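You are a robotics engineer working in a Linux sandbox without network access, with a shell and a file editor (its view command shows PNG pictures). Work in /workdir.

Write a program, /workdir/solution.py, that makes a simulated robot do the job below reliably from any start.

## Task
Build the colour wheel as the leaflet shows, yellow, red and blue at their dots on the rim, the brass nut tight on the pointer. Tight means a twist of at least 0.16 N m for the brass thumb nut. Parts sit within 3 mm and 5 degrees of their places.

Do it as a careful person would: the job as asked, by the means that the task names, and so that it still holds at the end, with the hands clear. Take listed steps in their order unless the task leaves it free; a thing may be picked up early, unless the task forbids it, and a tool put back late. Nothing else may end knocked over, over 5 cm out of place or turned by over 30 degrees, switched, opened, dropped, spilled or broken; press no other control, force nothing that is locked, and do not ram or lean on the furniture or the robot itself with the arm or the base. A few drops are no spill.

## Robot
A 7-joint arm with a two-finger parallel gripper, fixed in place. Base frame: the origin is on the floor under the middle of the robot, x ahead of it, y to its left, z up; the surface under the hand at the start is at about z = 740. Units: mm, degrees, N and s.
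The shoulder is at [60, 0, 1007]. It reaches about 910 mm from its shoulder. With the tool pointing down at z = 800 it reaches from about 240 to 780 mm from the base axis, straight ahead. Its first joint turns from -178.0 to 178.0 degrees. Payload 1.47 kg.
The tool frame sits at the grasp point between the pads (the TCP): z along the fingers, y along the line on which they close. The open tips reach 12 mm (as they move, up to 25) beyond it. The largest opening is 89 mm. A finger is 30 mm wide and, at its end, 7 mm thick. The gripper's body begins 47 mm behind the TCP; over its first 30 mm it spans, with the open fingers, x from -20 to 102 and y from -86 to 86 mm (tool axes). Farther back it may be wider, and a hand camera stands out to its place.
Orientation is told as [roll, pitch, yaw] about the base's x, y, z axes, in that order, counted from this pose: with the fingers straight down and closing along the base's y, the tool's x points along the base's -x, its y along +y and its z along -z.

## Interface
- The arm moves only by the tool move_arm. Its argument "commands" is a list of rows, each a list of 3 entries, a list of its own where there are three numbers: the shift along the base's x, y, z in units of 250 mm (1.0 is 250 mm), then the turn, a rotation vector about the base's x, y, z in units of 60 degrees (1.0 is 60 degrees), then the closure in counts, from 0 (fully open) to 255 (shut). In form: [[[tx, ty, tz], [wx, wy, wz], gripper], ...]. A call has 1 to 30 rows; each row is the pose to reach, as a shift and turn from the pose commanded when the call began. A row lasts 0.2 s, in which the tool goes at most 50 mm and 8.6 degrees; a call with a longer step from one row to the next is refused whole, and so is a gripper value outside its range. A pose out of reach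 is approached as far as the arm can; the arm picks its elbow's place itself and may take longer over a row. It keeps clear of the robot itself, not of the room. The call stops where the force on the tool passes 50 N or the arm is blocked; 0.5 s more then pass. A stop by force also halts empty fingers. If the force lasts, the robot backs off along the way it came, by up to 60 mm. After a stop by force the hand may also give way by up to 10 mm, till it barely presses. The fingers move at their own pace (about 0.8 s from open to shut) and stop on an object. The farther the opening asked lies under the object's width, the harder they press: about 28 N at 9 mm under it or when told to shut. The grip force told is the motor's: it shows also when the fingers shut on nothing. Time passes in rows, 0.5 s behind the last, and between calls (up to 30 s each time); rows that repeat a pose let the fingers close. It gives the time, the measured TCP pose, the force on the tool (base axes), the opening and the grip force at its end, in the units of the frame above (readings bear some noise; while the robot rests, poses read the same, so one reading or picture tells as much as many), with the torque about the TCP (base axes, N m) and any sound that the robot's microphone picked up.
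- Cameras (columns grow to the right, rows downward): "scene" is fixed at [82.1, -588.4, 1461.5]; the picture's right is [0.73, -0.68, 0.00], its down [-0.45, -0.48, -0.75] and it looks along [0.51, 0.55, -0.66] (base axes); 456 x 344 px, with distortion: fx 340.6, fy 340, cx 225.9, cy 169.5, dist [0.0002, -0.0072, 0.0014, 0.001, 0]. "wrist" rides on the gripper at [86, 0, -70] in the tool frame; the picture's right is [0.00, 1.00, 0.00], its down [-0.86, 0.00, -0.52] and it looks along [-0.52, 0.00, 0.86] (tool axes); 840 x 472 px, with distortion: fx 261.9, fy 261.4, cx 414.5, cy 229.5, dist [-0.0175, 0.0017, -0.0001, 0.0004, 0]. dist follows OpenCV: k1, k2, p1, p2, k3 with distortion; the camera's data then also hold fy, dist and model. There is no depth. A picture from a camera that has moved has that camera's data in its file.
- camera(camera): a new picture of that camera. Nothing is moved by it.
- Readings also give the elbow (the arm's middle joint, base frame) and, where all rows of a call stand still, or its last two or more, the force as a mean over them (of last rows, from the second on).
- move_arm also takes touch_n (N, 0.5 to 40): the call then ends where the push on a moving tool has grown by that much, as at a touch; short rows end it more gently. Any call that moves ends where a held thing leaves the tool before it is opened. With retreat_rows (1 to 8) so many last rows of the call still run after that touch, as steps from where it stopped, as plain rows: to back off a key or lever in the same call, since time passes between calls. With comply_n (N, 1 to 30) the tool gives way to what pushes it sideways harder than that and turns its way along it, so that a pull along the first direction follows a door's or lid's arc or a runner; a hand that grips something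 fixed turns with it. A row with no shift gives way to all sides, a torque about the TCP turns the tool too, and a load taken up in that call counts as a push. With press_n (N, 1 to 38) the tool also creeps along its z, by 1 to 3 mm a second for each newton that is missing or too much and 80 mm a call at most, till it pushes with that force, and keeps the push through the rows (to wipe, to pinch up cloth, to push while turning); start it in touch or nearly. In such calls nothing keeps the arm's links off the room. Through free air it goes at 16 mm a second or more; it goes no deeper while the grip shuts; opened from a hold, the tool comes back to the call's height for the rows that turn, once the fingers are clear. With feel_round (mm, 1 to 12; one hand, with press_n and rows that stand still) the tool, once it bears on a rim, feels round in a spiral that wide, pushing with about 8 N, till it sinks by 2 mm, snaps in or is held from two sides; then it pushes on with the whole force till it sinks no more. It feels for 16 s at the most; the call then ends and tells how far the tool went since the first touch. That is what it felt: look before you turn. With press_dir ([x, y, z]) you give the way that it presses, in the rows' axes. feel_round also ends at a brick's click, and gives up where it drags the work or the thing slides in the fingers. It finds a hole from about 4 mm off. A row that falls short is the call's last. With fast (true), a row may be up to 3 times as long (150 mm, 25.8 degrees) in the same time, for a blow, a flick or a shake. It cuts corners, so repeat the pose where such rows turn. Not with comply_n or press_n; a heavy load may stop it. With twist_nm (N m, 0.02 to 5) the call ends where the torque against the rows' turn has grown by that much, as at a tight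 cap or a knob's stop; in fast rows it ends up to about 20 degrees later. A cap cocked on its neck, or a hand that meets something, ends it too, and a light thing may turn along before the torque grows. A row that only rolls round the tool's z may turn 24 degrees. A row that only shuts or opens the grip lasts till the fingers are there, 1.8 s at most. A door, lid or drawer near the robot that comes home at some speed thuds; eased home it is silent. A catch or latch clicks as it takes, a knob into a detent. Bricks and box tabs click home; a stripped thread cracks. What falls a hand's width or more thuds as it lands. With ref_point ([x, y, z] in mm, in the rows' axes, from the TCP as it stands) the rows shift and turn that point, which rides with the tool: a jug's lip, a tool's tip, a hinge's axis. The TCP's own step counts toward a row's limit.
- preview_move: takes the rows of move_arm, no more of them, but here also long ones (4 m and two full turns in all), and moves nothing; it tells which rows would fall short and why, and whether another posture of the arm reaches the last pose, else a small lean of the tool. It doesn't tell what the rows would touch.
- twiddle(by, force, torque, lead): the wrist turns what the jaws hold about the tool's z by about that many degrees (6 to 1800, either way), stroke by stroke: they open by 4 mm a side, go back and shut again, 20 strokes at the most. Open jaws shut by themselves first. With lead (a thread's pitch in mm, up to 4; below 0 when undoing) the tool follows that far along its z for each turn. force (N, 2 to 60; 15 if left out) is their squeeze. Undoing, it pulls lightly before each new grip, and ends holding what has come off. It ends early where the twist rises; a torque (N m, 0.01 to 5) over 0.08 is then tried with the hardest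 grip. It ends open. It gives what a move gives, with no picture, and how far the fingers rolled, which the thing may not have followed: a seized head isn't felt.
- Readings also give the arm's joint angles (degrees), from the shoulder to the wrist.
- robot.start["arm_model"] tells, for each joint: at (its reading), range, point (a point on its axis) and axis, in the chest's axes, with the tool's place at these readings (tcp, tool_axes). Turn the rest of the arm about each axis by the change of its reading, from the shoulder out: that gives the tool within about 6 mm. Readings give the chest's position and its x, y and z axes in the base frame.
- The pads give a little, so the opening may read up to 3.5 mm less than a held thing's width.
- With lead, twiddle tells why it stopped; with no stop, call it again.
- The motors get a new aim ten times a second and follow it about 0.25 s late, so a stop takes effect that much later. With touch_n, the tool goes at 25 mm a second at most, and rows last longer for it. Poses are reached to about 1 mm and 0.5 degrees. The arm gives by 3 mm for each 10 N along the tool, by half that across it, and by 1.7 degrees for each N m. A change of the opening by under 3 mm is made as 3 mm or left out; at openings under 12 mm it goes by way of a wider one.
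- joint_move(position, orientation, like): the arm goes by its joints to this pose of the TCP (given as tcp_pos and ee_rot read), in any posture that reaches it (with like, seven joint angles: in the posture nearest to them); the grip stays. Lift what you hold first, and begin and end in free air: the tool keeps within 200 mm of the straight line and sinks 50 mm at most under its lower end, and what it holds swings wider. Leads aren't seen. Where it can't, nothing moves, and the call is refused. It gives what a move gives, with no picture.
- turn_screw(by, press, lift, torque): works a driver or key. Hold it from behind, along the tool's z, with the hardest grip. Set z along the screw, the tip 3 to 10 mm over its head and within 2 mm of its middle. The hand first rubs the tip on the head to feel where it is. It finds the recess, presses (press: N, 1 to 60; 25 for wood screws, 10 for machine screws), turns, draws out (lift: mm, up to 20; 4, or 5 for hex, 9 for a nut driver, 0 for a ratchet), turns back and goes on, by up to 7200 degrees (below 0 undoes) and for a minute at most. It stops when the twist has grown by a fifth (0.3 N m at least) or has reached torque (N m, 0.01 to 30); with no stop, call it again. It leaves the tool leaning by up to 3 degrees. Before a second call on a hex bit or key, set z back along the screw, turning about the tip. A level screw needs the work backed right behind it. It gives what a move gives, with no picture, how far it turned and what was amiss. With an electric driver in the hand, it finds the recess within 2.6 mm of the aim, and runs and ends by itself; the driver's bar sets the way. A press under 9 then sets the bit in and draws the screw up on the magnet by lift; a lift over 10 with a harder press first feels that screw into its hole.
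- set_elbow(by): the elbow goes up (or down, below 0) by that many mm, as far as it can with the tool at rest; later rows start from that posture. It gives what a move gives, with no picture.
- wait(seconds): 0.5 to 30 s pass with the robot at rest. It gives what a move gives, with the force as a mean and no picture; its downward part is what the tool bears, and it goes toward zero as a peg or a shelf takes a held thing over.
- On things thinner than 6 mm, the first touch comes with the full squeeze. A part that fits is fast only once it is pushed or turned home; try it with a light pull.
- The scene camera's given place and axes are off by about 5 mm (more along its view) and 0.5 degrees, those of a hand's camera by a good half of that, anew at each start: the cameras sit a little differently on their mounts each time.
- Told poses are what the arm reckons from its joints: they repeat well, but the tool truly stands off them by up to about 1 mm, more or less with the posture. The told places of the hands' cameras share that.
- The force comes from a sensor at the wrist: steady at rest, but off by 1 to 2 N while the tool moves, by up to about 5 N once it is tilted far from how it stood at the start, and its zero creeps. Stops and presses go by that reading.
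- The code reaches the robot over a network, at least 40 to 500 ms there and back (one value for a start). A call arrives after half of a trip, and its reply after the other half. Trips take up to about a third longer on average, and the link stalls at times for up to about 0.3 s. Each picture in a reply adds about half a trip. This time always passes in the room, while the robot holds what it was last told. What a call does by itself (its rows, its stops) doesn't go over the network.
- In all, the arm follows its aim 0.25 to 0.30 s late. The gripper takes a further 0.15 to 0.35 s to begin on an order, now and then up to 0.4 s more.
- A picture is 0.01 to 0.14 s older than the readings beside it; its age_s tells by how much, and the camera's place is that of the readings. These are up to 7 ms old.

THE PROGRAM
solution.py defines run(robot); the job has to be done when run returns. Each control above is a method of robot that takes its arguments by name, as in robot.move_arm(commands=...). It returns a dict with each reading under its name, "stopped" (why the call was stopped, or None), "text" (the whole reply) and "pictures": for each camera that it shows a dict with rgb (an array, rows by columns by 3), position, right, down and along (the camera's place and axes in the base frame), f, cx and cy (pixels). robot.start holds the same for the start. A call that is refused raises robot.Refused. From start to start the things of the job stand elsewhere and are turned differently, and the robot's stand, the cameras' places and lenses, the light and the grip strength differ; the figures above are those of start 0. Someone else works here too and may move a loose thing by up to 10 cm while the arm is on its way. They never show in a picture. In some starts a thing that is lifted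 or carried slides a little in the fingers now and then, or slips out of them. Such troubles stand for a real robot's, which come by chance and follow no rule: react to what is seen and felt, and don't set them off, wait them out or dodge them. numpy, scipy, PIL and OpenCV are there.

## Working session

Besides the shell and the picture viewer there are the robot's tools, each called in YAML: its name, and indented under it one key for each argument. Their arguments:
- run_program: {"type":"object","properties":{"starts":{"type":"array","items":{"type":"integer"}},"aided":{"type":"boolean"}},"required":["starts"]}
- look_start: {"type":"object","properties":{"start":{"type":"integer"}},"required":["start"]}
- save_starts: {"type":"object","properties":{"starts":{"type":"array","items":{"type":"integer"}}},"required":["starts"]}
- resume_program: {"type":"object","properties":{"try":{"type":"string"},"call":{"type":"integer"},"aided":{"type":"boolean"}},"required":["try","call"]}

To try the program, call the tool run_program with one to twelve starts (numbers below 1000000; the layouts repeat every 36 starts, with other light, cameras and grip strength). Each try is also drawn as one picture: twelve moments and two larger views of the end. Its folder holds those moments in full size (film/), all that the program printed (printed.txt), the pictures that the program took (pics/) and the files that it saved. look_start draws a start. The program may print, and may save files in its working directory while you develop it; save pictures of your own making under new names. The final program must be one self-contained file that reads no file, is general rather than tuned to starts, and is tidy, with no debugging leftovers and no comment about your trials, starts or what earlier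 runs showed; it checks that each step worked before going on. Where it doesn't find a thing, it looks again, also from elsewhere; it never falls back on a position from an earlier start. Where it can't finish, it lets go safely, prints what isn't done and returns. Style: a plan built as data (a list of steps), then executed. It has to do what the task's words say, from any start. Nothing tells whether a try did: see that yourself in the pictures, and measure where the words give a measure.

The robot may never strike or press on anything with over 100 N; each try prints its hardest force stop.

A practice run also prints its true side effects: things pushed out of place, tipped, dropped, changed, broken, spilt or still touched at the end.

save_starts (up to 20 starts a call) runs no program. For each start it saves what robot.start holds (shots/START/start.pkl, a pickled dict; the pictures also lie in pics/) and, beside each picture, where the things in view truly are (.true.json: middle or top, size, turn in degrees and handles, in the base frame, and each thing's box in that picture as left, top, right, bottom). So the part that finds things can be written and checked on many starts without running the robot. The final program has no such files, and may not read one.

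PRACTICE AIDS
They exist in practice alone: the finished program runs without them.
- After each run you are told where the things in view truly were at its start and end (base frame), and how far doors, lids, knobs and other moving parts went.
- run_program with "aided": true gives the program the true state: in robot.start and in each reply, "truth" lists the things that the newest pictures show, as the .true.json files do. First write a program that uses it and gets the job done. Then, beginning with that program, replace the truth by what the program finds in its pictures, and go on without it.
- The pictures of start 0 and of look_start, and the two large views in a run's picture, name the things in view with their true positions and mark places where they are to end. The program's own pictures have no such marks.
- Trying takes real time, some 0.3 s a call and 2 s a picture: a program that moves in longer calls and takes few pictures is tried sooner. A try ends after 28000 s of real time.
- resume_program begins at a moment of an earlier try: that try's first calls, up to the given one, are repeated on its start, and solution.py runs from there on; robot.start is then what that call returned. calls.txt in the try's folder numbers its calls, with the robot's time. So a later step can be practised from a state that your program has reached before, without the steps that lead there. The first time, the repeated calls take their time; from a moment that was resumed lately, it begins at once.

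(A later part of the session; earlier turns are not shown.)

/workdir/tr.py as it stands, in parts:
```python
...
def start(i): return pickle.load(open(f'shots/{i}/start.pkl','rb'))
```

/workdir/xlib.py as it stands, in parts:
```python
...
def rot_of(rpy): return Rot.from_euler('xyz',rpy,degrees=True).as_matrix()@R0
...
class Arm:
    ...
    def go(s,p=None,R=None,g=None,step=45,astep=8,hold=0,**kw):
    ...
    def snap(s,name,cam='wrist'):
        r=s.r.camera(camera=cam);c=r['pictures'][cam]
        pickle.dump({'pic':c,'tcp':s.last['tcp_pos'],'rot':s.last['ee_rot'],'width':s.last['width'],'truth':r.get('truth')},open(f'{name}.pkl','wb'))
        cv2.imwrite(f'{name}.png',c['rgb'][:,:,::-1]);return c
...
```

```bash
cd /workdir; ls -R runs/004_start4; head -60 runs/004_start4/printed.txt; cat runs/004_start4/calls.txt | cut -c1-200
```

```text
runs/004_start4:
calls.txt
disc0.pkl
disc0.png
disc1.pkl
disc1.png
film
film.png
hi0.pkl
hi0.png
hi1.pkl
hi1.png
leaf0.pkl
leaf0.png
leaf1.pkl
leaf1.png
leaf2.pkl
leaf2.png
leaf3.pkl
leaf3.png
pics
printed.txt
ptr0.pkl
ptr0.png
solution.py

runs/004_start4/film:
00_0s.png
01_5s.png
02_5s.png
03_11s.png
04_11s.png
05_16s.png
06_16s.png
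07_22s.png
08_22s.png
09_28s.png
10_28s.png
11_28s.png

runs/004_start4/pics:
000_scene.json
000_scene.png
000_wrist.json
000_wrist.png
005_wrist.json
005_wrist.png
007_wrist.json
007_wrist.png
009_wrist.json
009_wrist.png
012_wrist.json
012_wrist.png
016_wrist.json
016_wrist.png
018_wrist.json
018_wrist.png
021_wrist.json
021_wrist.png
023_wrist.json
023_wrist.png
026_wrist.json
026_wrist.png
/workdir/runs/004_start4 ['Refused', 'start']
go [ 450.   90. 1050.] [0. 0. 0.] {} -> [449.7, 89.8, 1050.5] [0.0, -0.1, -0.1] F [-0.2, -0.3, 0.0] T [0.04, -0.03, 0.0] w 88.7 0.0 None J [92.9, -40.6, -58.6, 116.9, -33.9, 87.5, -136.6] t 1.1
t: 1.1
tcp_pos: [449.7, 89.8, 1050.5]
ee_rot: [0.0, -0.1, -0.1]
force: [-0.2, -0.3, 0.0]
torque: [0.04, -0.03, 0.0]
width: 88.7
finger_force: 0.0
joint angles: [92.9, -40.6, -58.6, 116.9, -33.9, 87.5, -136.6]
elbow: [113.1, -168.2, 1247.0]
joints allow a turn about the tool's z of: [340.0, -70.0]
chest position: [0.0, 0.1, 1006.8]
chest axes: [[1.0, 0.0, 0.0], [0.0, 1.0, 0.0], [0.0, 0.0, 1.0]] dict_keys(['stopped', 'text', 't', 'tcp_pos', 'ee_rot', 'force', 'torque', 'width', 'finger_force', 'joint angles', 'elbow', "joints allow a turn about the tool's z of", 'chest position', 'chest axes', 'truth', 'pictures']) dict_keys([])
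{'stopped': None, 'text': 'would fall short: row 1 (row 1: joint 1 at its end (1 is at the shoulder); short by 30.0 mm and 0.0 degrees; no clear posture reaches the last pose from here; it does with the tool turned by [21.0, -21.0, 0.0] degrees about the base axes)', 'would fall short': 'row 1 (row 1: joint 1 at its end (1 is at the shoulder); short by 30.0 mm and 0.0 degrees; no clear posture reaches the last pose from here; it does with the tool turned by [21.0, -21.0, 0.0] degrees about the base axes)', 'truth': [{'name': 'large yellow segment', 'centre': [691.0, 418.0, 762.0], 'size': [53.0, 115.0, 27.0], 'yaw': -75.0, 'tilt': 0, 'foot_top_z': [749.0, 776.0]}, {'name': 'pale yellow segment', 'centre': [300.0, -212.0, 753.0], 'size': [44.0, 65.0, 27.0], 'yaw': -77.0, 'tilt': 0, 'foot_top_z': [740.0, 767.0]}, {'name': 'large orange segment', 'centre': [404.0, -319.0, 759.0], 'size': [53.0, 115.0, 27.0], 'yaw': -60.0, 'tilt': 7, 'foot_top_z': [738.0, 780.0]}, {'name': 'pale orange segment', 'centre': [576.0, 317.0, 762.0], 'size': [44.0, 65.0, 27.0], 'yaw': 86.0, 'tilt': 0, 'foot_top_z': [749.0, 776.0]}, {'name': 'large red segment', 'centre': [558.0, 455.0, 762.0], 'size': [53.0, 115.0, 27.0], 'yaw': 0.0, 'tilt': 0, 'foot_top_z': [749.0, 776.0]}, {'name': 'pale red segment', 'centre': [631.0, -155.0, 762.0], 'size': [44.0, 65.0, 27.0], 'yaw': 0.0, 'tilt': 0, 'foot_top_z': [749.0, 776.0]}, {'name': 'large purple segment', 'centre': [734.0, -254.0, 762.0], 'size': [53.0, 115.0, 27.0], 'yaw': -133.0, 'tilt': 0, 'foot_top_z': [749.0, 776.0]}, {'name': 'pale purple segment', 'centre': [345.0, 433.0, 753.0], 'size': [44.0, 65.0, 27.0], 'yaw': -109.0, 'tilt': 0, 'foot_top_z': [740.0, 767.0]}, {'name': 'large blue segment', 'centre': [554.0, -305.0, 762.0], 'size': [53.0, 115.0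, 27.0], 'yaw': -56.0, 'tilt': 0, 'foot_top_z': [749.0, 776.0]}, {'name': 'pale blue segment', 'centre': [388.0, 164.0, 753.0], 'size': [44.0, 65.0, 27.0], 'yaw': 2.0, 'tilt': 0, 'foot_top_z': [740.0, 767.0]}, {'name': 'large green segment', 'centre': [463.0, 359.0, 762.0], 'size': [53.0, 115.0, 27.0], 'yaw': 2.0, 'tilt': 0, 'foot_top_z': [749.0, 776.0]}, {'name': 'pale green segment', 'centre': [344.0, 10.0, 753.0], 'size': [44.0, 65.0, 27.0], 'yaw': -121.0, 'tilt': 0, 'foot_top_z': [740.0, 767.0]}, {'name': 'pointer sleeve', 'centre': [453.0, 517.0, 763.0], 'size': [22.0, 22.0, 29.0], 'yaw': -40.0, 'tilt': 0, 'foot_top_z': [749.0, 778.0]}, {'name': 'wheel pointer', 'centre': [607.0, -83.0, 761.0], 'size': [200.0, 24.0, 8.0], 'yaw': 0.0, 'tilt': 0, 'foot_top_z': [757.0, 765.0]}, {'name': 'brass thumb nut', 'centre': [549.0, -132.0, 759.0], 'size': [26.0, 26.0, 21.0], 'yaw': 176.0, 'tilt': 0, 'foot_top_z': [749.0, 770.0]}, {'name': 'colour wheel disc', 'centre': [575.0, 90.0, 786.0], 'size': [270.0, 270.0, 75.0], 'yaw': -90.0, 'tilt': 0, 'foot_top_z': [749.0, 824.0]}], 'pictures': {}}
go [ 843.3  310.  1022.9] [  0. -25.   0.] {} -> [770.7, 269.8, 1027.2] [-0.1, -20.6, 0.0] F [0.1, -0.2, 0.2] T [0.06, 0.03, 0.02] w 88.7 0.1 None J [25.8, 58.8, -11.3, 24.3, 2.2, 78.0, -158.6] t 5.3
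t: 5.3
tcp_pos: [770.7, 269.8, 1027.2]
ee_rot: [-0.1, -20.6, 0.0]
force: [0.1, -0.2, 0.2]
torque: [0.06, 0.03, 0.02]
width: 88.7
finger_force: 0.1
joint angles: [25.8, 58.8, -11.3, 24.3, 2.2, 78.0, -158.6]
elbow: [314.0, 111.0, 1115.1]
out of reach, approached as far as the arm can: row 10 (row 10: the arm is stretched; short by 42.0 mm and 2.0 degrees)
joints allow a turn about the tool's z of: [340.0, -20.0]
chest position: [0.0, 0.1, 1006.8]
chest axes: [[1.0, 0.0, 0.0], [0.0, 1.0, 0.0], [0.0, 0.0, 1.0]]
go [ 843.3  120.  1022.9] [  0. -25.   0.] {} -> [828.3, 147.6, 1023.6] [0.1, -24.2, 0.0] F [0.1, 0.1, 0.1] T [0.02, 0.04, 0.01] w 88.7 0.0 None J [14.4, 59.7, -9.1, 25.2, 3.4, 71.5, -169.0] t 7.2
t: 7.2
tcp_pos: [828.3, 147.6, 1023.6]
ee_rot: [0.1, -24.2, 0.0]
force: [0.1, 0.1, 0.1]
torque: [0.02, 0.04, 0.01]
width: 88.7
finger_force: 0.0
joint angles: [14.4, 59.7, -9.1, 25.2, 3.4, 71.5, -169.0]
elbow: [332.9, 61.1, 1110.0]
out of reach, approached as far as the arm can: row 4 (row 4: the arm is stretched; short by 32.0 mm and 1.0 degrees)
joints allow a turn about the tool's z of: [350.0, -10.0]
chest position: [0.0, 0.1, 1006.8]
chest axes: [[1.0, -0.0001, 0.0], [0.0001, 1.0, 0.0], [0.0, 0.0, 1.0]]
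go [810.3 120.  922.9] [  0. -25.   0.] {} -> [810.3, 119.9, 922.5] [0.0, -25.0, 0.0] F [0.1, -0.1, 0.0] T [0.04, 0.03, 0.02] w 88.7 0.0 None J [15.6, 44.8, -8.6, 68.7, 2.3, 42.2, -170.6] t 9.0
go [810.3 310.  922.9] [  0. -25.   0.] {} -> [809.6, 295.9, 922.6] [0.1, -25.1, 0.0] F [0.6, 0.0, 0.5] T [0.03, 0.13, 0.02] w 88.7 0.0 None J [25.8, 70.9, -8.9, 21.7, -1.9, 64.6, -154.9] t 11.2
t: 11.2
tcp_pos: [809.6, 295.9, 922.6]
ee_rot: [0.1, -25.1, 0.0]
force: [0.6, 0.0, 0.5]
torque: [0.03, 0.13, 0.02]
width: 88.7
finger_force: 0.0
joint angles: [25.8, 70.9, -8.9, 21.7, -1.9, 64.6, -154.9]
elbow: [328.2, 121.0, 1053.8]
out of reach, approached as far as the arm can: row 5 (row 5: the arm is stretched; short by 15.0 mm and 0.0 degrees)
joints allow a turn about the tool's z of: [330.0, -20.0]
chest position: [0.0, 0.1, 1006.8]
chest axes: [[1.0, 0.0001, 0.0], [-0.0001, 1.0, 0.0], [0.0, 0.0, 1.0]]
go [ 550.   90. 1050.] [0. 0. 0.] {} -> [549.8, 89.5, 1050.4] [-0.2, -0.2, 0.3] F [-0.2, 0.2, 0.4] T [-0.03, -0.03, 0.0] w 88.7 0.1 None J [17.8, 3.5, -7.6, 99.1, 0.3, 77.2, -170.1] t 14.2
go [623.4  90.  920.2] [ 0. 25.  0.] {} -> [623.0, 90.7, 921.3] [0.1, 24.8, 0.2] F [-0.1, 0.2, -0.1] T [-0.06, -0.02, 0.0] w 88.7 0.1 None J [10.6, 48.2, -5.9, 52.5, 7.0, 104.2, -174.3] t 16.5
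1 1.1 s move_arm
2 1.2 s preview_move
3 5.3 s move_arm
4 5.5 s camera
5 7.2 s move_arm
6 7.4 s camera
7 9.0 s move_arm
8 9.1 s camera
9 11.2 s move_arm
10 11.3 s camera
11 14.2 s move_arm
12 16.5 s move_arm
13 16.6 s camera
14 19.0 s move_arm
15 19.1 s camera
16 21.7 s move_arm
17 21.8 s camera
18 25.0 s move_arm
19 25.2 s camera
20 27.6 s move_arm
21 27.8 s camera
```

```bash
cd /workdir; python3 -c "
import cv2,numpy as np
ims=[cv2.imread(f'runs/004_start4/leaf{i}.png')[::-1,::-1] for i in range(4)]
cv2.imwrite('v/a.png',np.vstack([np.hstack(ims[:2]),np.hstack([ims[3],ims[2]])]))
ims=[cv2.imread(f'runs/004_start4/{i}.png') for i in ['disc0','disc1','ptr0','hi1']]
cv2.imwrite('v/b.png',np.vstack([np.hstack(ims[:2]),np.hstack([ims[3],ims[2]])]))
"
```

```text
(no output)
```

View /workdir/v/a.png

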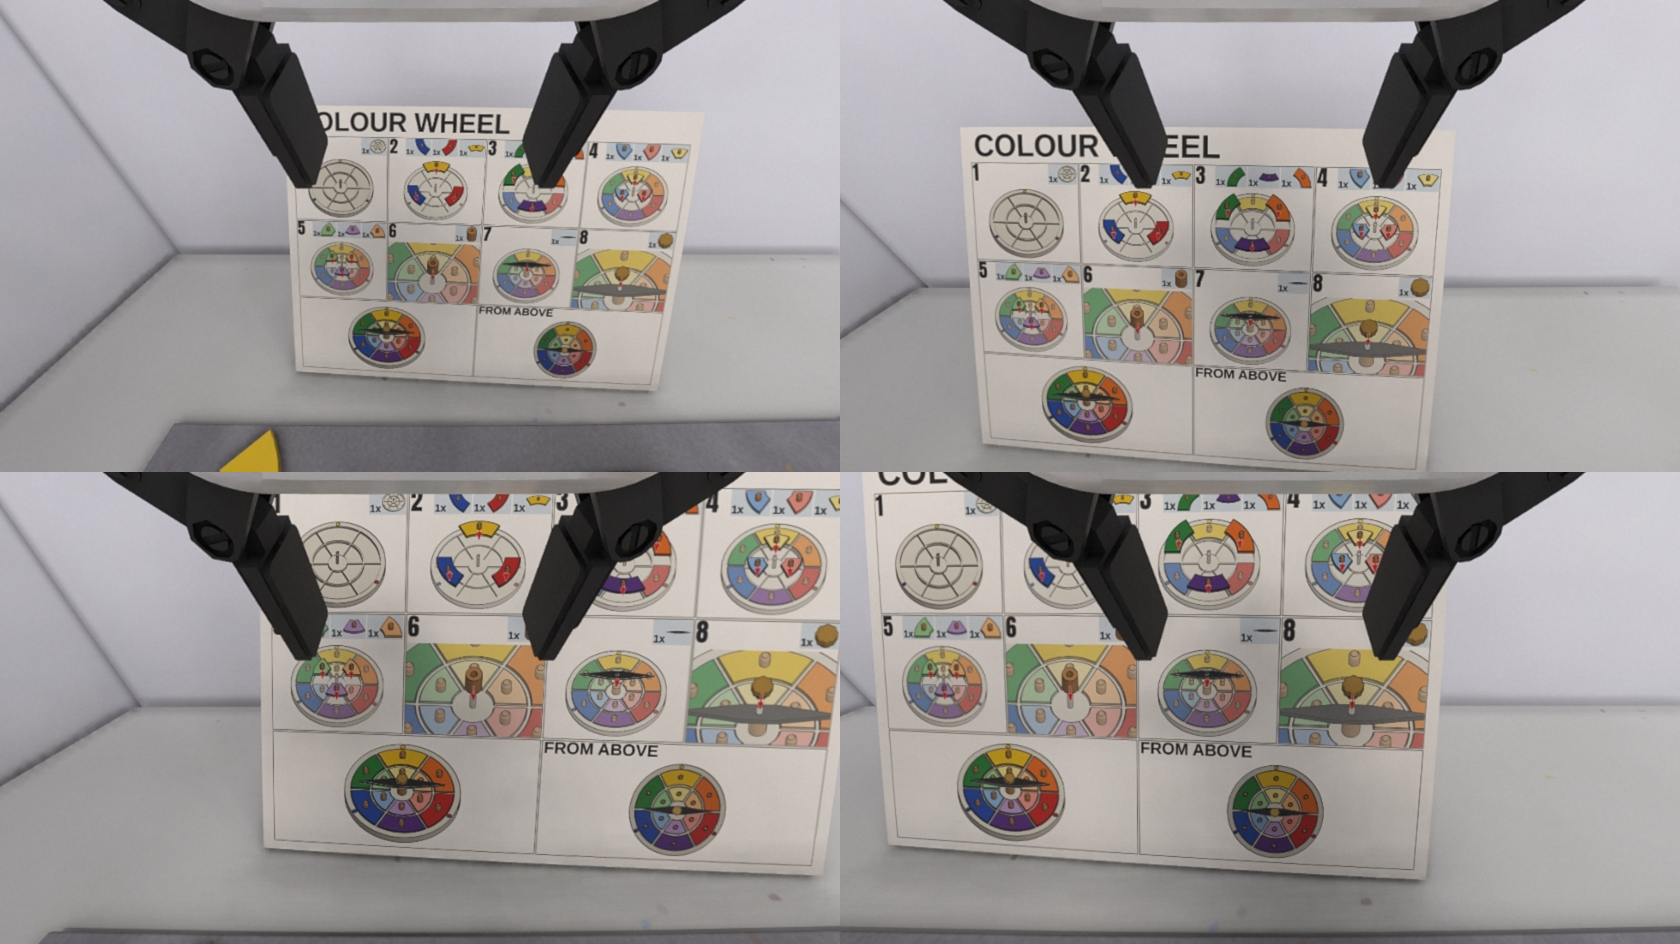

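View /workdir/v/b.png

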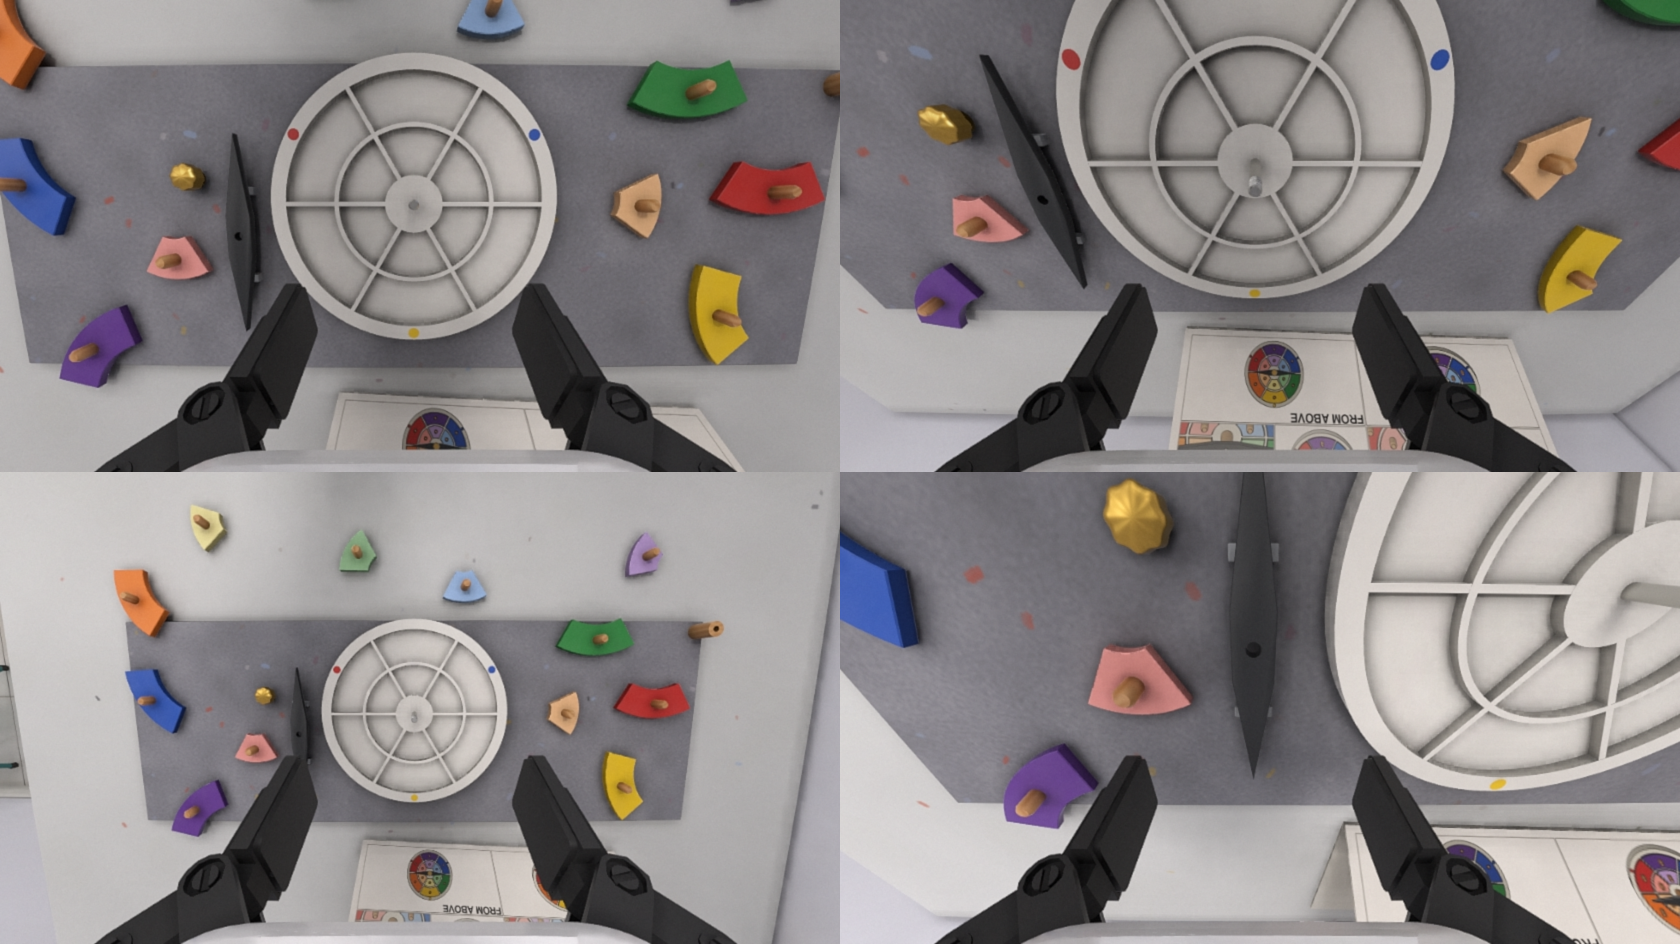

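```bash
cd /workdir; python3 -c "
import cv2,numpy as np
im=cv2.imread(f'runs/004_start4/leaf2.png')[::-1,::-1]
cv2.imwrite('v/a.png',cv2.resize(im[130:410,100:600],None,fx=3.4,fy=3.4,interpolation=cv2.INTER_CUBIC))
im=cv2.imread(f'runs/004_start4/ptr0.png')
cv2.imwrite('v/b.png',cv2.resize(im[0:320,220:840],None,fx=2.6,fy=2.6,interpolation=cv2.INTER_CUBIC))
"
```

```text
(no output)
```

View /workdir/v/a.png

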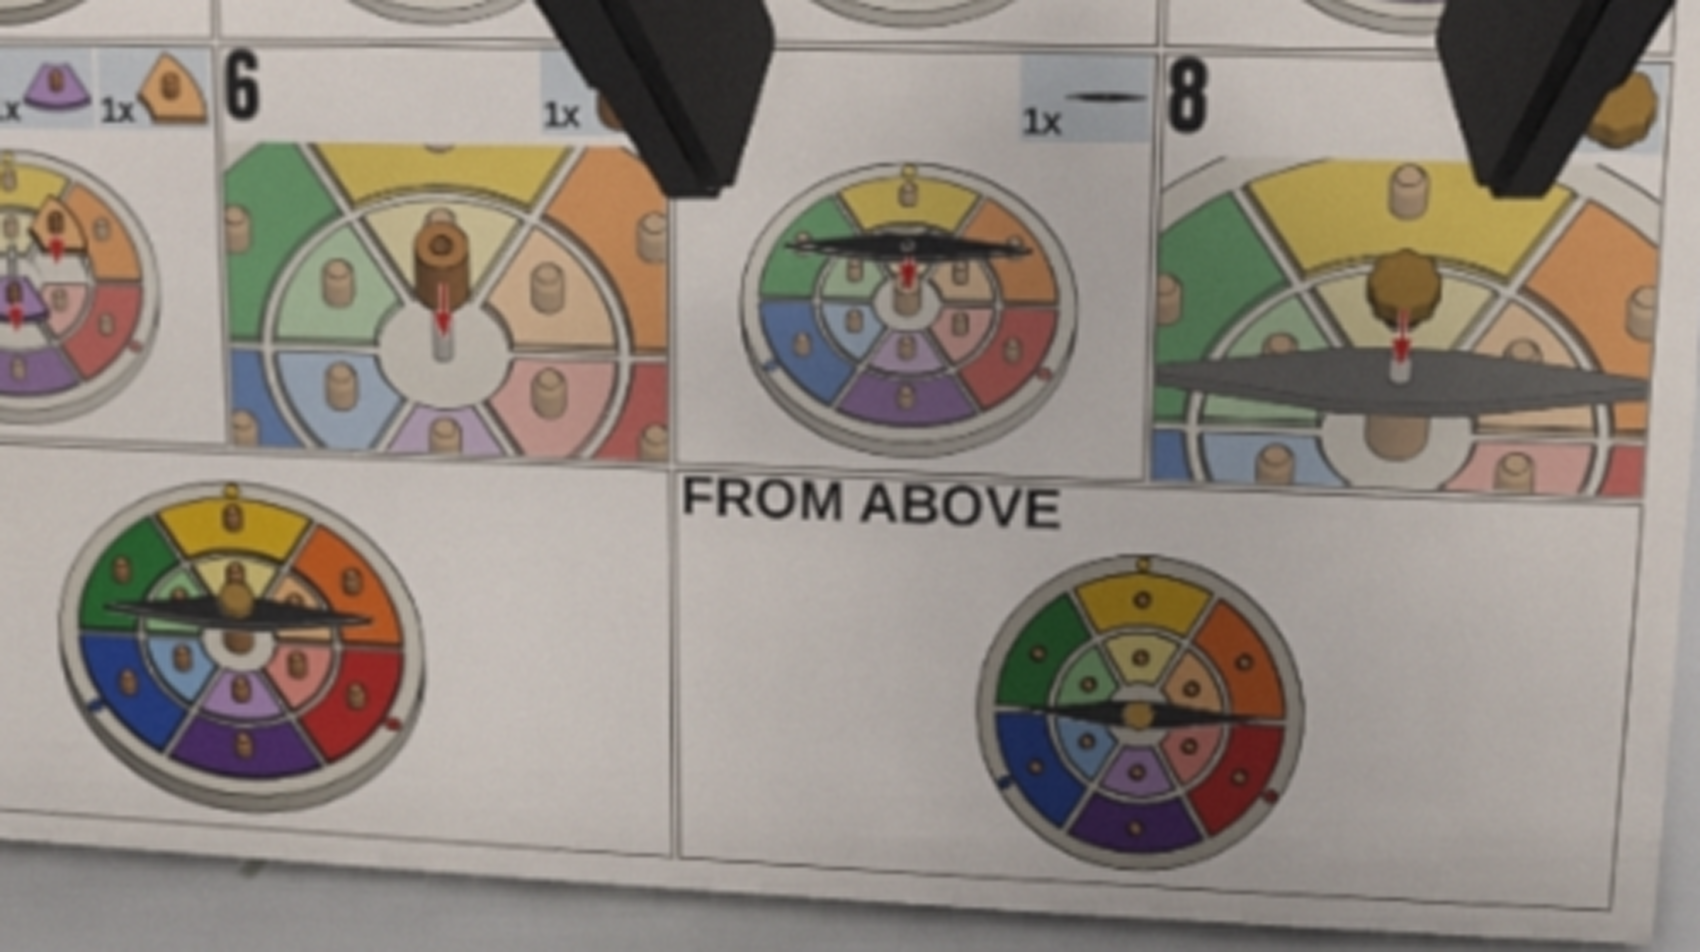

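View /workdir/v/b.png

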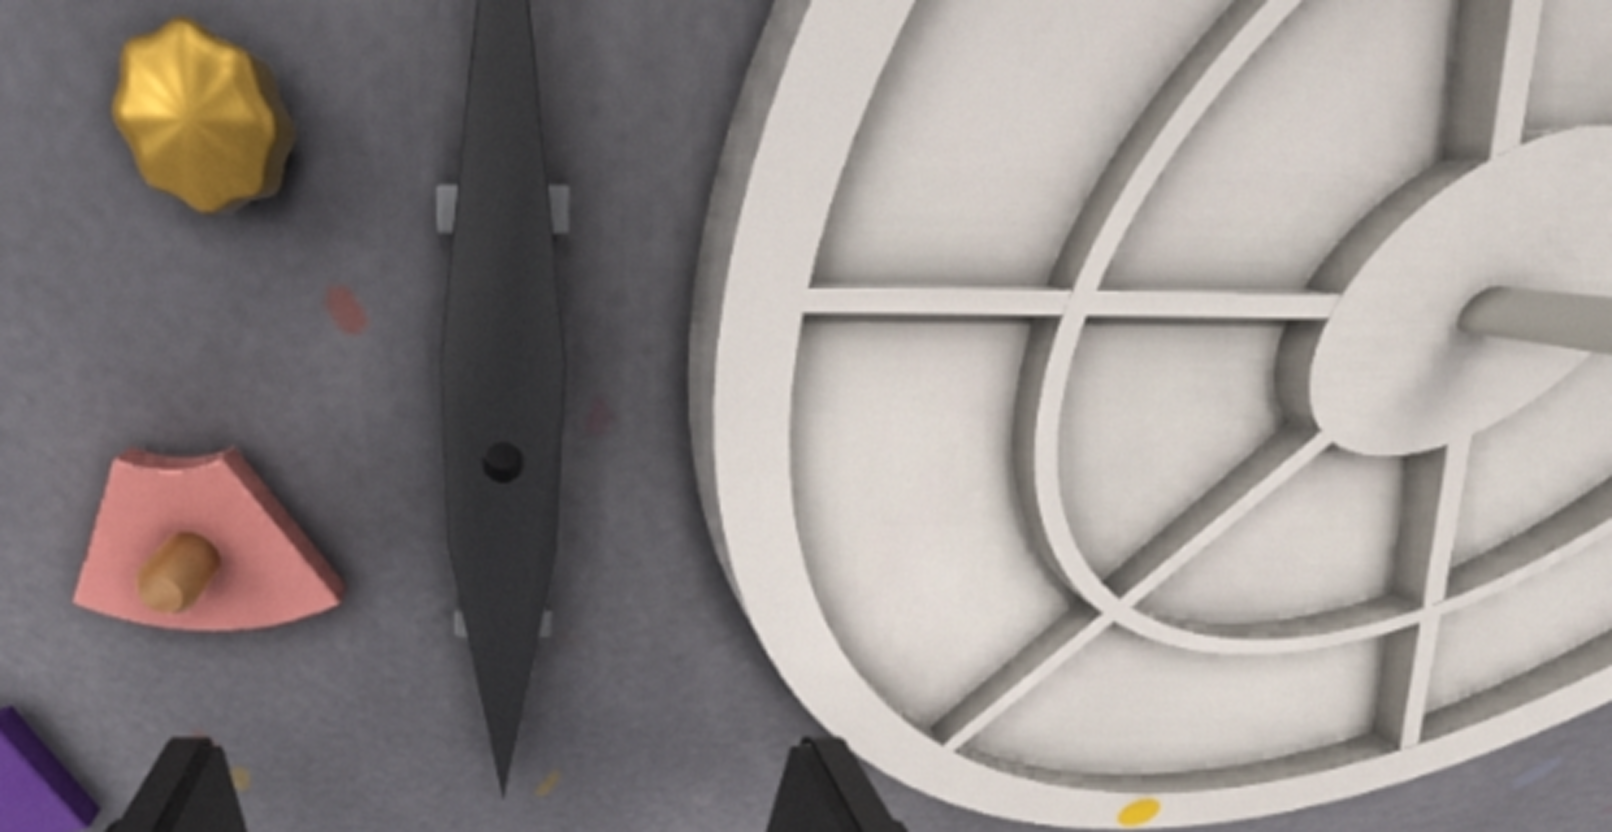

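View /workdir/runs/004_start4/film.png

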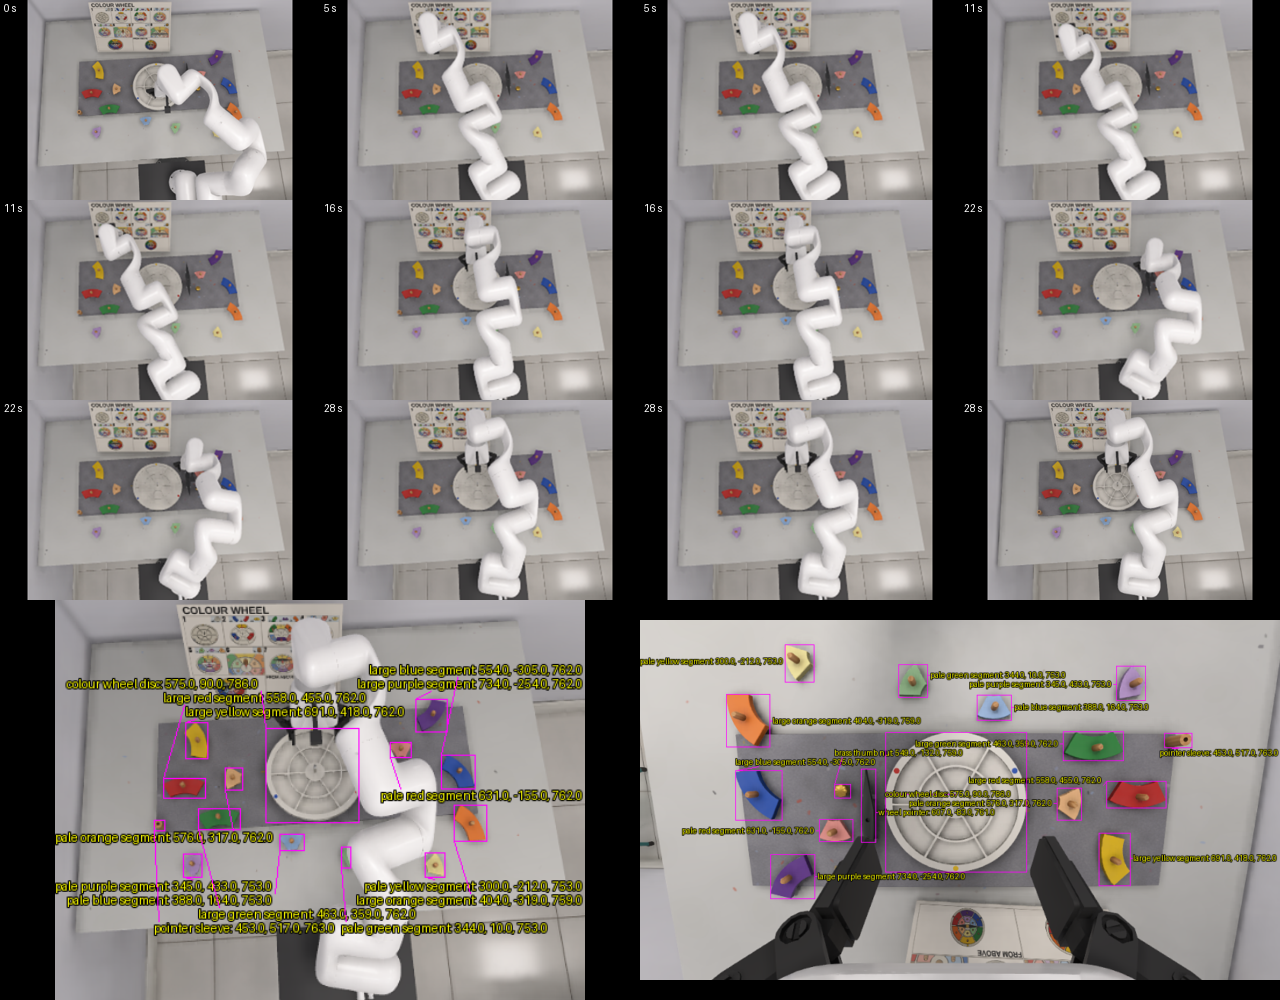

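```bash
cd /workdir; cat xlib.py > solution.py; cat >> solution.py <<'E'
def pose(yaw,pitch=0):
    return Rot.from_euler('z',yaw,degrees=True).as_matrix()@rot_of([0,pitch,0])
def aim(target,yaw,pitch,dist,off=12):
    R=pose(yaw,pitch)
    a=np.radians(31.3-off)
    d=R@np.array([-np.sin(a),0,np.cos(a)])
    c=np.array(target,float)-d*dist
    return c-R@np.array([86,0,-70.]),R
def run(robot):
    a=Arm(robot)
    T={t['name']:t for t in robot.start['truth']}
    D=np.array([575,90,770.])
    a.go([500,90,1000],pose(0))
    k=0
    for yaw,pitch,dist in [(0,0,230),(0,20,260),(0,-20,230),(-60,0,230),(-90,0,200),(-90,20,260),(-135,-15,230),(-180,0,230),(-180,20,260),(-225,0,200),(-270,0,230),(-270,-20,220)]:
        a.go(*aim(D,yaw,pitch,dist));a.snap(f'd{k:02d}');k+=1
    a.go([500,90,950],pose(-180))
    for nm,tag in [('large green segment','lg'),('pale blue segment','pb'),('pale green segment','pg'),('brass thumb nut','nut'),('pointer sleeve','sl')]:
        c=np.array(T[nm]['centre']);k=0
        az=np.degrees(np.arctan2(c[1],c[0]-60))
        ys=[-270,-180,-100,-20] if tag in('lg','pg','sl') else [-20,-100,-180,-270]
        for yaw in ys:
            p=c+[0,0,70]
            if k==0:
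                a.go(a.p+[0,0,60]);a.go((a.p+p)/2+[0,0,60],pose((yaw+az)))
            a.go(p,pose(yaw+az));a.snap(f'{tag}{k}');k+=1
    a.go(a.p+[0,0,80])
    a.go([420,260,880],pose(-180));a.go([330,280,820],pose(-140))
    for g in (0,60,120,160,190,215,230,255):
        a.go([330,280,780],g=g,hold=5)
        r=a.go([330,280,740],touch_n=3,step=2)
        print('G',g,r['width'],r['tcp_pos'],r['force'])
        a.go([330,280,780])
        a.snap(f'g{g}')
E
```

```text
(no output)
```

run_program:
  starts: [4]
  aided: true

```text
start 4: the program ran to its end; ended at 148 s after 111 calls; force stops 0; side effects: none; picture: runs/005_start4/film.png
truly, at the start (base frame, mm): large yellow segment middle [691.0, 418.0, 762.0], turned -75.0 degrees; pale yellow segment middle [300.0, -212.0, 753.0], turned -77.0 degrees; large orange segment middle [404.0, -319.0, 759.0], turned -60.0 degrees; pale orange segment middle [576.0, 317.0, 762.0], turned 86.0 degrees; large red segment middle [558.0, 455.0, 762.0], turned 0.0 degrees; pale red segment middle [631.0, -155.0, 762.0], turned 0.0 degrees; large purple segment middle [734.0, -254.0, 762.0], turned -133.0 degrees; pale purple segment middle [345.0, 433.0, 753.0], turned -109.0 degrees; large blue segment middle [554.0, -305.0, 762.0], turned -56.0 degrees; pale blue segment middle [388.0, 164.0, 753.0], turned 2.0 degrees; large green segment middle [463.0, 359.0, 762.0], turned 2.0 degrees; pale green segment middle [344.0, 10.0, 753.0], turned -121.0 degrees; pointer sleeve middle [453.0, 517.0, 763.0], turned -40.0 degrees; wheel pointer middle [607.0, -83.0, 761.0], turned 0.0 degrees; brass thumb nut middle [549.0, -132.0, 759.0], turned 176.0 degrees; colour wheel disc middle [575.0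, 90.0, 786.0], turned -90.0 degrees
truly, at the end (base frame, mm): large yellow segment middle [691.0, 418.0, 762.0], turned -75.0 degrees; pale yellow segment middle [300.0, -212.0, 753.0], turned -77.0 degrees; large orange segment middle [404.0, -319.0, 759.0], turned -60.0 degrees; pale orange segment middle [576.0, 317.0, 762.0], turned 86.0 degrees; large red segment middle [558.0, 455.0, 762.0], turned 0.0 degrees; pale red segment middle [631.0, -155.0, 762.0], turned 0.0 degrees; large purple segment middle [734.0, -254.0, 762.0], turned -133.0 degrees; pale purple segment middle [345.0, 433.0, 753.0], turned -109.0 degrees; large blue segment middle [554.0, -305.0, 762.0], turned -56.0 degrees; pale blue segment middle [388.0, 164.0, 753.0], turned 2.0 degrees; large green segment middle [463.0, 359.0, 762.0], turned 2.0 degrees; pale green segment middle [344.0, 10.0, 753.0], turned -121.0 degrees; pointer sleeve middle [453.0, 517.0, 763.0], turned -40.0 degrees; wheel pointer middle [607.0, -83.0, 761.0], turned 0.0 degrees; brass thumb nut middle [549.0, -132.0, 759.0], turned 176.0 degrees; colour wheel disc middle [575.0, 90.0, 786.0], turned -90.0 degrees
} -> [330.4, 279.4, 765.0] [0.0, 0.1, -140.0] F [0.1, 0.4, 0.4] T [-0.02, 0.01, 0.0] w 8.0 0.1 stopped in row 9: the force on the tool changed by as much as was asked; the commanded pose now lies on the row's line, as far along as the tool got J [140.5, -82.2, -91.2, 138.7, -85.8, 83.3, 58.8] t 141.3
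t: 141.3
tcp_pos: [330.4, 279.4, 765.0]
ee_rot: [0.0, 0.1, -140.0]
force: [0.1, 0.4, 0.4]
torque: [-0.02, 0.01, 0.0]
width: 8.0
finger_force: 0.1
joint angles: [140.5, -82.2, -91.2, 138.7, -85.8, 83.3, 58.8]
elbow: [317.2, -144.0, 1046.0]
joints allow a turn about the tool's z of: [110.0, -230.0]
chest position: [0.0, 0.1, 1006.8]
chest axes: [[1.0, 0.0, 0.0], [0.0, 1.0, 0.0], [0.0, 0.0, 1.0]]
stopped in row 9: the force on the tool changed by as much as was asked; the commanded pose now lies on the row's line, as far along as the tool got
G 230 8.0 [330.4, 279.4, 765.0] [0.1, 0.4, 0.4]
go [330. 280. 780.] [ 0.0e+00  1.0e-01 -1.4e+02] {} -> [330.1, 280.5, 779.9] [0.0, 0.2, -140.0] F [-0.2, -0.1, -0.3] T [0.01, -0.03, -0.01] w 8.0 0.1 None J [140.3, -81.3, -88.9, 138.6, -83.5, 84.1, 58.7] t 142.2
go [330. 280. 780.] [ 0.0e+00  1.0e-01 -1.4e+02] {} -> [329.9, 280.4, 780.3] [0.0, 0.2, -140.0] F [0.0, 0.1, -0.1] T [-0.03, 0.0, -0.01] w 0.0 21.3 None J [140.3, -81.2, -88.8, 138.6, -83.5, 84.2, 58.7] t 144.7
go [330. 280. 740.] [ 0.0e+00  1.0e-01 -1.4e+02] {'touch_n': 3} -> [329.9, 280.4, 764.5] [0.0, 0.1, -139.9] F [0.0, 0.2, 0.5] T [-0.03, 0.03, 0.0] w 0.0 21.9 stopped in row 10: the force on the tool changed by as much as was asked; the commanded pose now lies on the row's line, as far along as the tool got J [140.7, -81.4, -91.5, 138.6, -85.6, 82.6, 58.8] t 147.3
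t: 147.3
tcp_pos: [329.9, 280.4, 764.5]
ee_rot: [0.0, 0.1, -139.9]
force: [0.0, 0.2, 0.5]
torque: [-0.03, 0.03, 0.0]
width: 0.0
finger_force: 21.9
joint angles: [140.7, -81.4, -91.5, 138.6, -85.6, 82.6, 58.8]
elbow: [318.0, -143.1, 1049.0]
joints allow a turn about the tool's z of: [110.0, -230.0]
chest position: [0.0, 0.1, 1006.8]
chest axes: [[1.0, 0.0, 0.0], [0.0, 1.0, 0.0], [0.0, 0.0, 1.0]]
stopped in row 10: the force on the tool changed by as much as was asked; the commanded pose now lies on the row's line, as far along as the tool got
G 255 0.0 [329.9, 280.4, 764.5] [0.0, 0.2, 0.5]
go [330. 280. 780.] [ 0.000e+00  1.000e-01 -1.399e+02] {} -> [329.6, 280.0, 779.4] [0.0, 0.2, -140.0] F [-0.1, 0.1, -0.1] T [-0.02, 0.0, -0.01] w 0.0 22.0 None J [140.2, -80.5, -89.1, 138.8, -83.3, 83.4, 58.6] t 148.2
```

```bash
cd /workdir; grep -E '^(G |go)' runs/005_start4/printed.txt | sed -e 's/F \[.*w /w /' | cut -c1-210 | head -42;  grep -E '^(G )' runs/005_start4/printed.txt; cat > mont.py <<'E'
import sys,cv2,numpy as np
def mont(files,out,cols=3,scale=1.0,crop=None):
    ims=[cv2.imread(f) if isinstance(f,str) else f for f in files]
    if crop: ims=[i[crop[1]:crop[3],crop[0]:crop[2]] for i in ims]
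    ims=[cv2.resize(i,None,fx=scale,fy=scale,interpolation=cv2.INTER_CUBIC if scale>1 else cv2.INTER_AREA) for i in ims]
    h=max(i.shape[0] for i in ims);w=max(i.shape[1] for i in ims)
    ims=[cv2.copyMakeBorder(i,0,h-i.shape[0],0,w-i.shape[1],0) for i in ims]
    while len(ims)%cols: ims.append(ims[0]*0)
    cv2.imwrite(out,np.vstack([np.hstack(ims[r:r+cols]) for r in range(0,len(ims),cols)]))
E
python3 -c "
from mont import *
d='runs/005_start4/'
mont([d+f'd{k:02d}.png' for k in range(12)],'v/a.png',3,0.7)
mont([d+f'{t}{k}.png' for t in ('lg','pb','nut','sl') for k in range(4)],'v/b.png',4,1,(200,0,640,320))
"
```

```text
go [ 500.   90. 1000.] [0. 0. 0.] {} -> [499.8, 89.5, 1000.2] [-0.1, 0.1, -0.1] w 88.7 0.0 None J [103.5, -37.5, -74.4, 114.6, -36.6, 79.7, -139.4] t 1.1
go [585.   90.  917.1] [0. 0. 0.] {} -> [584.5, 90.4, 917.8] [0.0, 0.2, 0.0] w 88.7 0.1 None J [127.3, -43.1, -100.6, 104.0, -44.6, 72.8, -140.6] t 2.4
go [635.   90.  934.8] [ 0. 20.  0.] {} -> [635.0, 89.8, 935.0] [0.0, 20.1, 0.0] w 88.7 0.0 None J [160.4, -58.9, -116.4, 53.2, -40.8, 108.2, -152.2] t 4.2
go [534.1  90.  911.6] [  0. -20.   0.] {} -> [534.0, 89.9, 911.3] [0.1, -20.2, 0.1] w 88.7 0.0 None J [96.7, -31.9, -81.2, 134.6, -57.0, 43.2, -127.9] t 6.1
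go [580.   81.4 917.1] [  0.   0. -60.] {} -> [579.8, 82.0, 917.4] [-0.1, -0.1, -60.1] w 88.7 0.0 None J [129.3, -31.5, -109.6, 106.9, -32.9, 65.5, -88.2] t 8.6
go [575.   70.1 888.8] [  0.   0. -90.] {} -> [575.0, 70.2, 888.9] [-0.1, -0.2, -89.8] w 88.7 0.1 None J [132.2, -28.0, -117.1, 110.9, -29.3, 59.2, -62.0] t 10.4
go [575.   30.  934.8] [  0.  20. -90.] {} -> [574.4, 29.5, 934.5] [0.0, 20.0, -90.0] w 88.7 0.2 None J [110.7, -32.2, -104.7, 110.2, -12.8, 60.1, -80.4] t 12.0
go [595.1 110.1 914.6] [   0.  -15. -135.] {} -> [595.1, 110.1, 914.9] [0.0, -15.1, -135.1] w 88.7 0.0 None J [160.6, -36.2, -133.1, 85.2, -30.9, 85.2, -13.0] t 14.7
go [565.   90.  917.1] [   0.    0. -180.] {} -> [564.4, 89.4, 917.7] [0.0, 0.1, 179.9] w 88.7 0.1 None J [144.9, -15.8, -131.2, 111.8, -13.9, 58.3, 20.1] t 16.8
go [515.   90.  934.8] [   0.   20. -180.] {} -> [515.2, 89.5, 935.0] [-0.1, 20.2, 179.7] w 88.7 0.1 None J [144.6, 15.4, -132.5, 140.7, 13.5, 30.6, 2.9] t 18.3
go [560.9 104.1 888.8] [  0.   0. 135.] {} -> [560.8, 104.3, 888.6] [0.0, -0.2, 134.9] w 88.7 0.1 None J [143.1, -20.4, -127.2, 113.7, -19.4, 55.3, 70.6] t 20.8
go [575.  100.  917.1] [ 0.  0. 90.] {} -> [574.5, 99.6, 917.5] [0.0, -0.2, 90.0] w 88.7 0.0 None J [148.8, -18.1, -133.6, 108.8, -15.0, 59.3, 111.5] t 22.9
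go [575.   55.4 903.9] [ -0. -20.  90.] {} -> [575.0, 55.4, 904.2] [0.1, -19.9, 90.2] w 88.7 0.1 None J [132.7, -19.6, -129.7, 113.2, 6.1, 53.8, 87.4] t 24.6
go [500.  90. 950.] [   0.    0. -180.] {} -> [499.9, 89.4, 950.2] [0.1, -0.1, -179.9] w 88.7 0.0 None J [124.6, 6.8, -115.0, 122.9, 6.9, 60.3, 6.0] t 27.9
go [ 500.   90. 1010.] [   0.    0. -180.] {} -> [499.2, 90.0, 1009.6] [0.1, 0.0, -179.7] w 88.7 0.1 None J [126.0, 12.0, -119.1, 115.7, 11.0, 70.5, 2.4] t 29.0
go [481.5 224.5 981. ] [  0.    0.  131.7] {} -> [481.0, 224.4, 981.0] [-0.1, -0.1, 131.8] w 88.7 0.1 None J [111.1, 14.4, -89.0, 113.2, 15.8, 67.4, 64.2] t 31.2
go [463. 359. 832.] [  0.    0.  131.7] {} -> [463.2, 358.7, 831.5] [0.0, -0.1, 131.7] w 88.7 0.1 None J [90.9, 37.3, -56.7, 108.5, 38.1, 55.4, 64.8] t 33.0
go [463. 359. 832.] [   0.     0.  -138.3] {} -> [462.9, 359.5, 832.6] [-0.1, 0.1, -138.2] w 88.7 0.0 None J [78.3, 28.8, -40.6, 109.7, 24.3, 50.1, -16.6] t 36.3
go [463. 359. 832.] [  0.    0.  -58.3] {} -> [462.8, 359.6, 832.4] [0.1, -0.2, -58.3] w 88.7 0.0 None J [64.9, 24.8, -25.2, 110.3, 13.7, 47.8, -89.2] t 39.5
go [463. 359. 832.] [ 0.   0.  21.7] {} -> [463.3, 359.5, 831.9] [-0.2, 0.0, 21.6] w 88.7 0.0 None J [53.5, 23.3, -12.8, 110.4, 6.6, 47.0, -164.4] t 42.6
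go [463. 359. 892.] [ 0.   0.  21.7] {} -> [462.9, 359.5, 892.2] [-0.2, -0.1, 21.6] w 88.7 0.1 None J [53.2, 17.9, -12.6, 107.2, 4.4, 55.4, -162.9] t 44.1
go [425.5 261.5 917.5] [0.  0.  6.6] {} -> [425.4, 261.1, 917.3] [-0.1, -0.2, 6.5] w 88.7 0.0 None J [51.2, -0.7, -15.5, 126.4, -0.5, 54.2, -150.5] t 45.5
go [388. 164. 823.] [0.  0.  6.6] {} -> [387.8, 163.9, 823.0] [-0.1, -0.2, 6.7] w 88.7 0.2 None J [45.8, -5.1, -19.5, 149.3, -3.2, 35.4, -157.6] t 47.0
go [388. 164. 823.] [  0.    0.  -73.4] {} -> [387.8, 163.7, 822.9] [0.1, 0.0, -73.5] w 88.7 0.0 None J [39.9, -4.9, -13.5, 149.3, -2.1, 35.4, -78.4] t 49.9
go [388. 164. 823.] [   0.     0.  -153.4] {} -> [388.1, 164.0, 823.1] [0.1, 0.0, -153.3] w 88.7 0.0 None J [34.3, -4.7, -7.8, 149.1, -1.2, 35.6, 0.8] t 53.0
go [388. 164. 823.] [  0.    0.  116.6] {} -> [388.2, 163.7, 823.1] [0.0, 0.0, 116.5] w 88.7 0.1 None J [28.2, -4.7, -1.7, 149.1, -0.2, 35.6, 90.2] t 56.4
go [388. 164. 883.] [  0.    0.  116.6] {} -> [387.0, 163.9, 882.8] [-0.1, 0.0, 116.7] w 88.7 0.1 None J [27.8, -13.0, -1.2, 145.6, -0.4, 47.4, 90.2] t 57.7
go [366.  87. 913.] [ 0.  0. 92.] {} -> [365.4, 86.5, 912.9] [0.1, -0.4, 91.9] w 88.7 0.1 None J [19.0, -26.5, -3.3, 151.4, -1.3, 55.0, 104.9] t 59.2
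go [344.  10. 823.] [ 0.  0. 92.] {} -> [342.8, 9.3, 822.8] [0.2, 0.0, 92.2] w 88.7 0.0 None J [11.5, -21.8, -10.9, 164.8, -6.7, 37.0, 94.6] t 60.5
go [344.  10. 823.] [   0.    0. -178.] {} -> [344.3, 9.8, 822.9] [0.2, 0.0, -177.9] w 88.7 0.1 None J [28.5, -23.9, -30.0, 164.3, -19.4, 38.3, 14.0] t 63.8
go [344.  10. 823.] [  0.   0. -98.] {} -> [343.8, 10.4, 823.3] [0.2, 0.1, -98.0] w 88.7 0.1 None J [42.0, -28.4, -45.3, 163.6, -30.8, 41.3, -57.5] t 67.0
go [344.  10. 823.] [  0.   0. -18.] {} -> [344.0, 10.4, 823.3] [0.2, 0.0, -17.8] w 88.7 0.0 None J [55.4, -36.9, -60.0, 162.0, -44.1, 48.0, -128.0] t 69.9
go [344.  10. 883.] [  0.   0. -18.] {} -> [343.6, 10.3, 882.6] [0.2, -0.1, -17.9] w 88.7 0.0 None J [52.6, -47.0, -50.0, 157.9, -38.9, 62.7, -128.4] t 71.2
go [446.5 -61.  916. ] [  0.    0.  -35.1] {} -> [446.7, -61.5, 916.5] [-0.2, -0.1, -34.9] w 88.7 0.1 None J [61.7, -29.0, -65.5, 136.3, -30.7, 60.5, -129.6] t 72.6
go [ 549. -132.  829.] [  0.    0.  -35.1] {} -> [548.6, -132.8, 829.1] [-0.2, -0.1, -34.9] w 88.7 0.1 None J [107.9, -34.6, -117.4, 116.6, -39.4, 53.1, -133.1] t 74.9
go [ 549. -132.  829.] [   0.     0.  -115.1] {} -> [549.0, -131.5, 829.4] [-0.2, 0.1, -114.7] w 88.7 0.1 None J [118.6, -26.3, -130.5, 117.6, -26.7, 48.1, -61.6] t 78.8
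go [ 549. -132.  829.] [  0.    0.  164.9] {} -> [548.5, -132.4, 829.1] [-0.2, -0.2, 164.8] w 88.7 0.0 None J [131.5, -21.3, -145.0, 118.3, -16.7, 45.4, 11.8] t 81.7
go [ 549. -132.  829.] [ 0.   0.  74.9] {} -> [548.8, -132.2, 829.4] [0.0, 0.0, 75.0] w 88.7 0.0 None J [135.7, -20.2, -149.5, 118.6, -14.4, 44.8, 100.1] t 85.1
go [ 549. -132.  889.] [ 0.   0.  74.9] {} -> [548.4, -131.9, 889.0] [0.0, 0.0, 75.1] w 88.7 0.1 None J [132.1, -14.2, -145.2, 115.6, -10.0, 53.0, 97.0] t 86.4
go [501.  192.5 921. ] [  0.    0.  142.8] {} -> [500.6, 192.1, 921.3] [0.1, 0.1, 143.0] w 88.7 0.0 None J [148.5, -8.8, -122.9, 118.8, -8.9, 56.7, 67.3] t 88.9
go [453. 517. 833.] [  0.    0.  142.8] {} -> [465.4, 438.1, 854.1] [-0.1, 0.1, 142.7] w 88.7 0.0 None J [175.5, -76.3, -89.4, 88.6, -76.4, 90.9, 121.5] t 91.1
go [453. 517. 833.] [   0.     0.  -127.2] {} -> [465.2, 437.9, 854.1] [0.0, -0.1, 143.7] w 88.7 0.1 None J [175.4, -76.3, -89.4, 88.5, -76.2, 90.9, 120.4] t 92.2
G 0 88.7 [330.1, 280.4, 752.2] [-0.4, 0.2, 0.3]
G 60 68.0 [329.8, 279.8, 759.2] [-0.3, 0.2, 0.6]
G 120 46.8 [330.1, 279.9, 763.1] [0.0, 0.1, 0.5]
G 160 32.8 [330.3, 279.7, 764.7] [-0.1, 0.2, 0.5]
G 190 22.8 [329.9, 280.3, 765.2] [0.0, 0.1, 0.6]
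G 215 13.9 [329.6, 279.9, 765.1] [-0.2, 0.1, 0.6]
G 230 8.0 [330.4, 279.4, 765.0] [0.1, 0.4, 0.4]
G 255 0.0 [329.9, 280.4, 764.5] [0.0, 0.2, 0.5]
```

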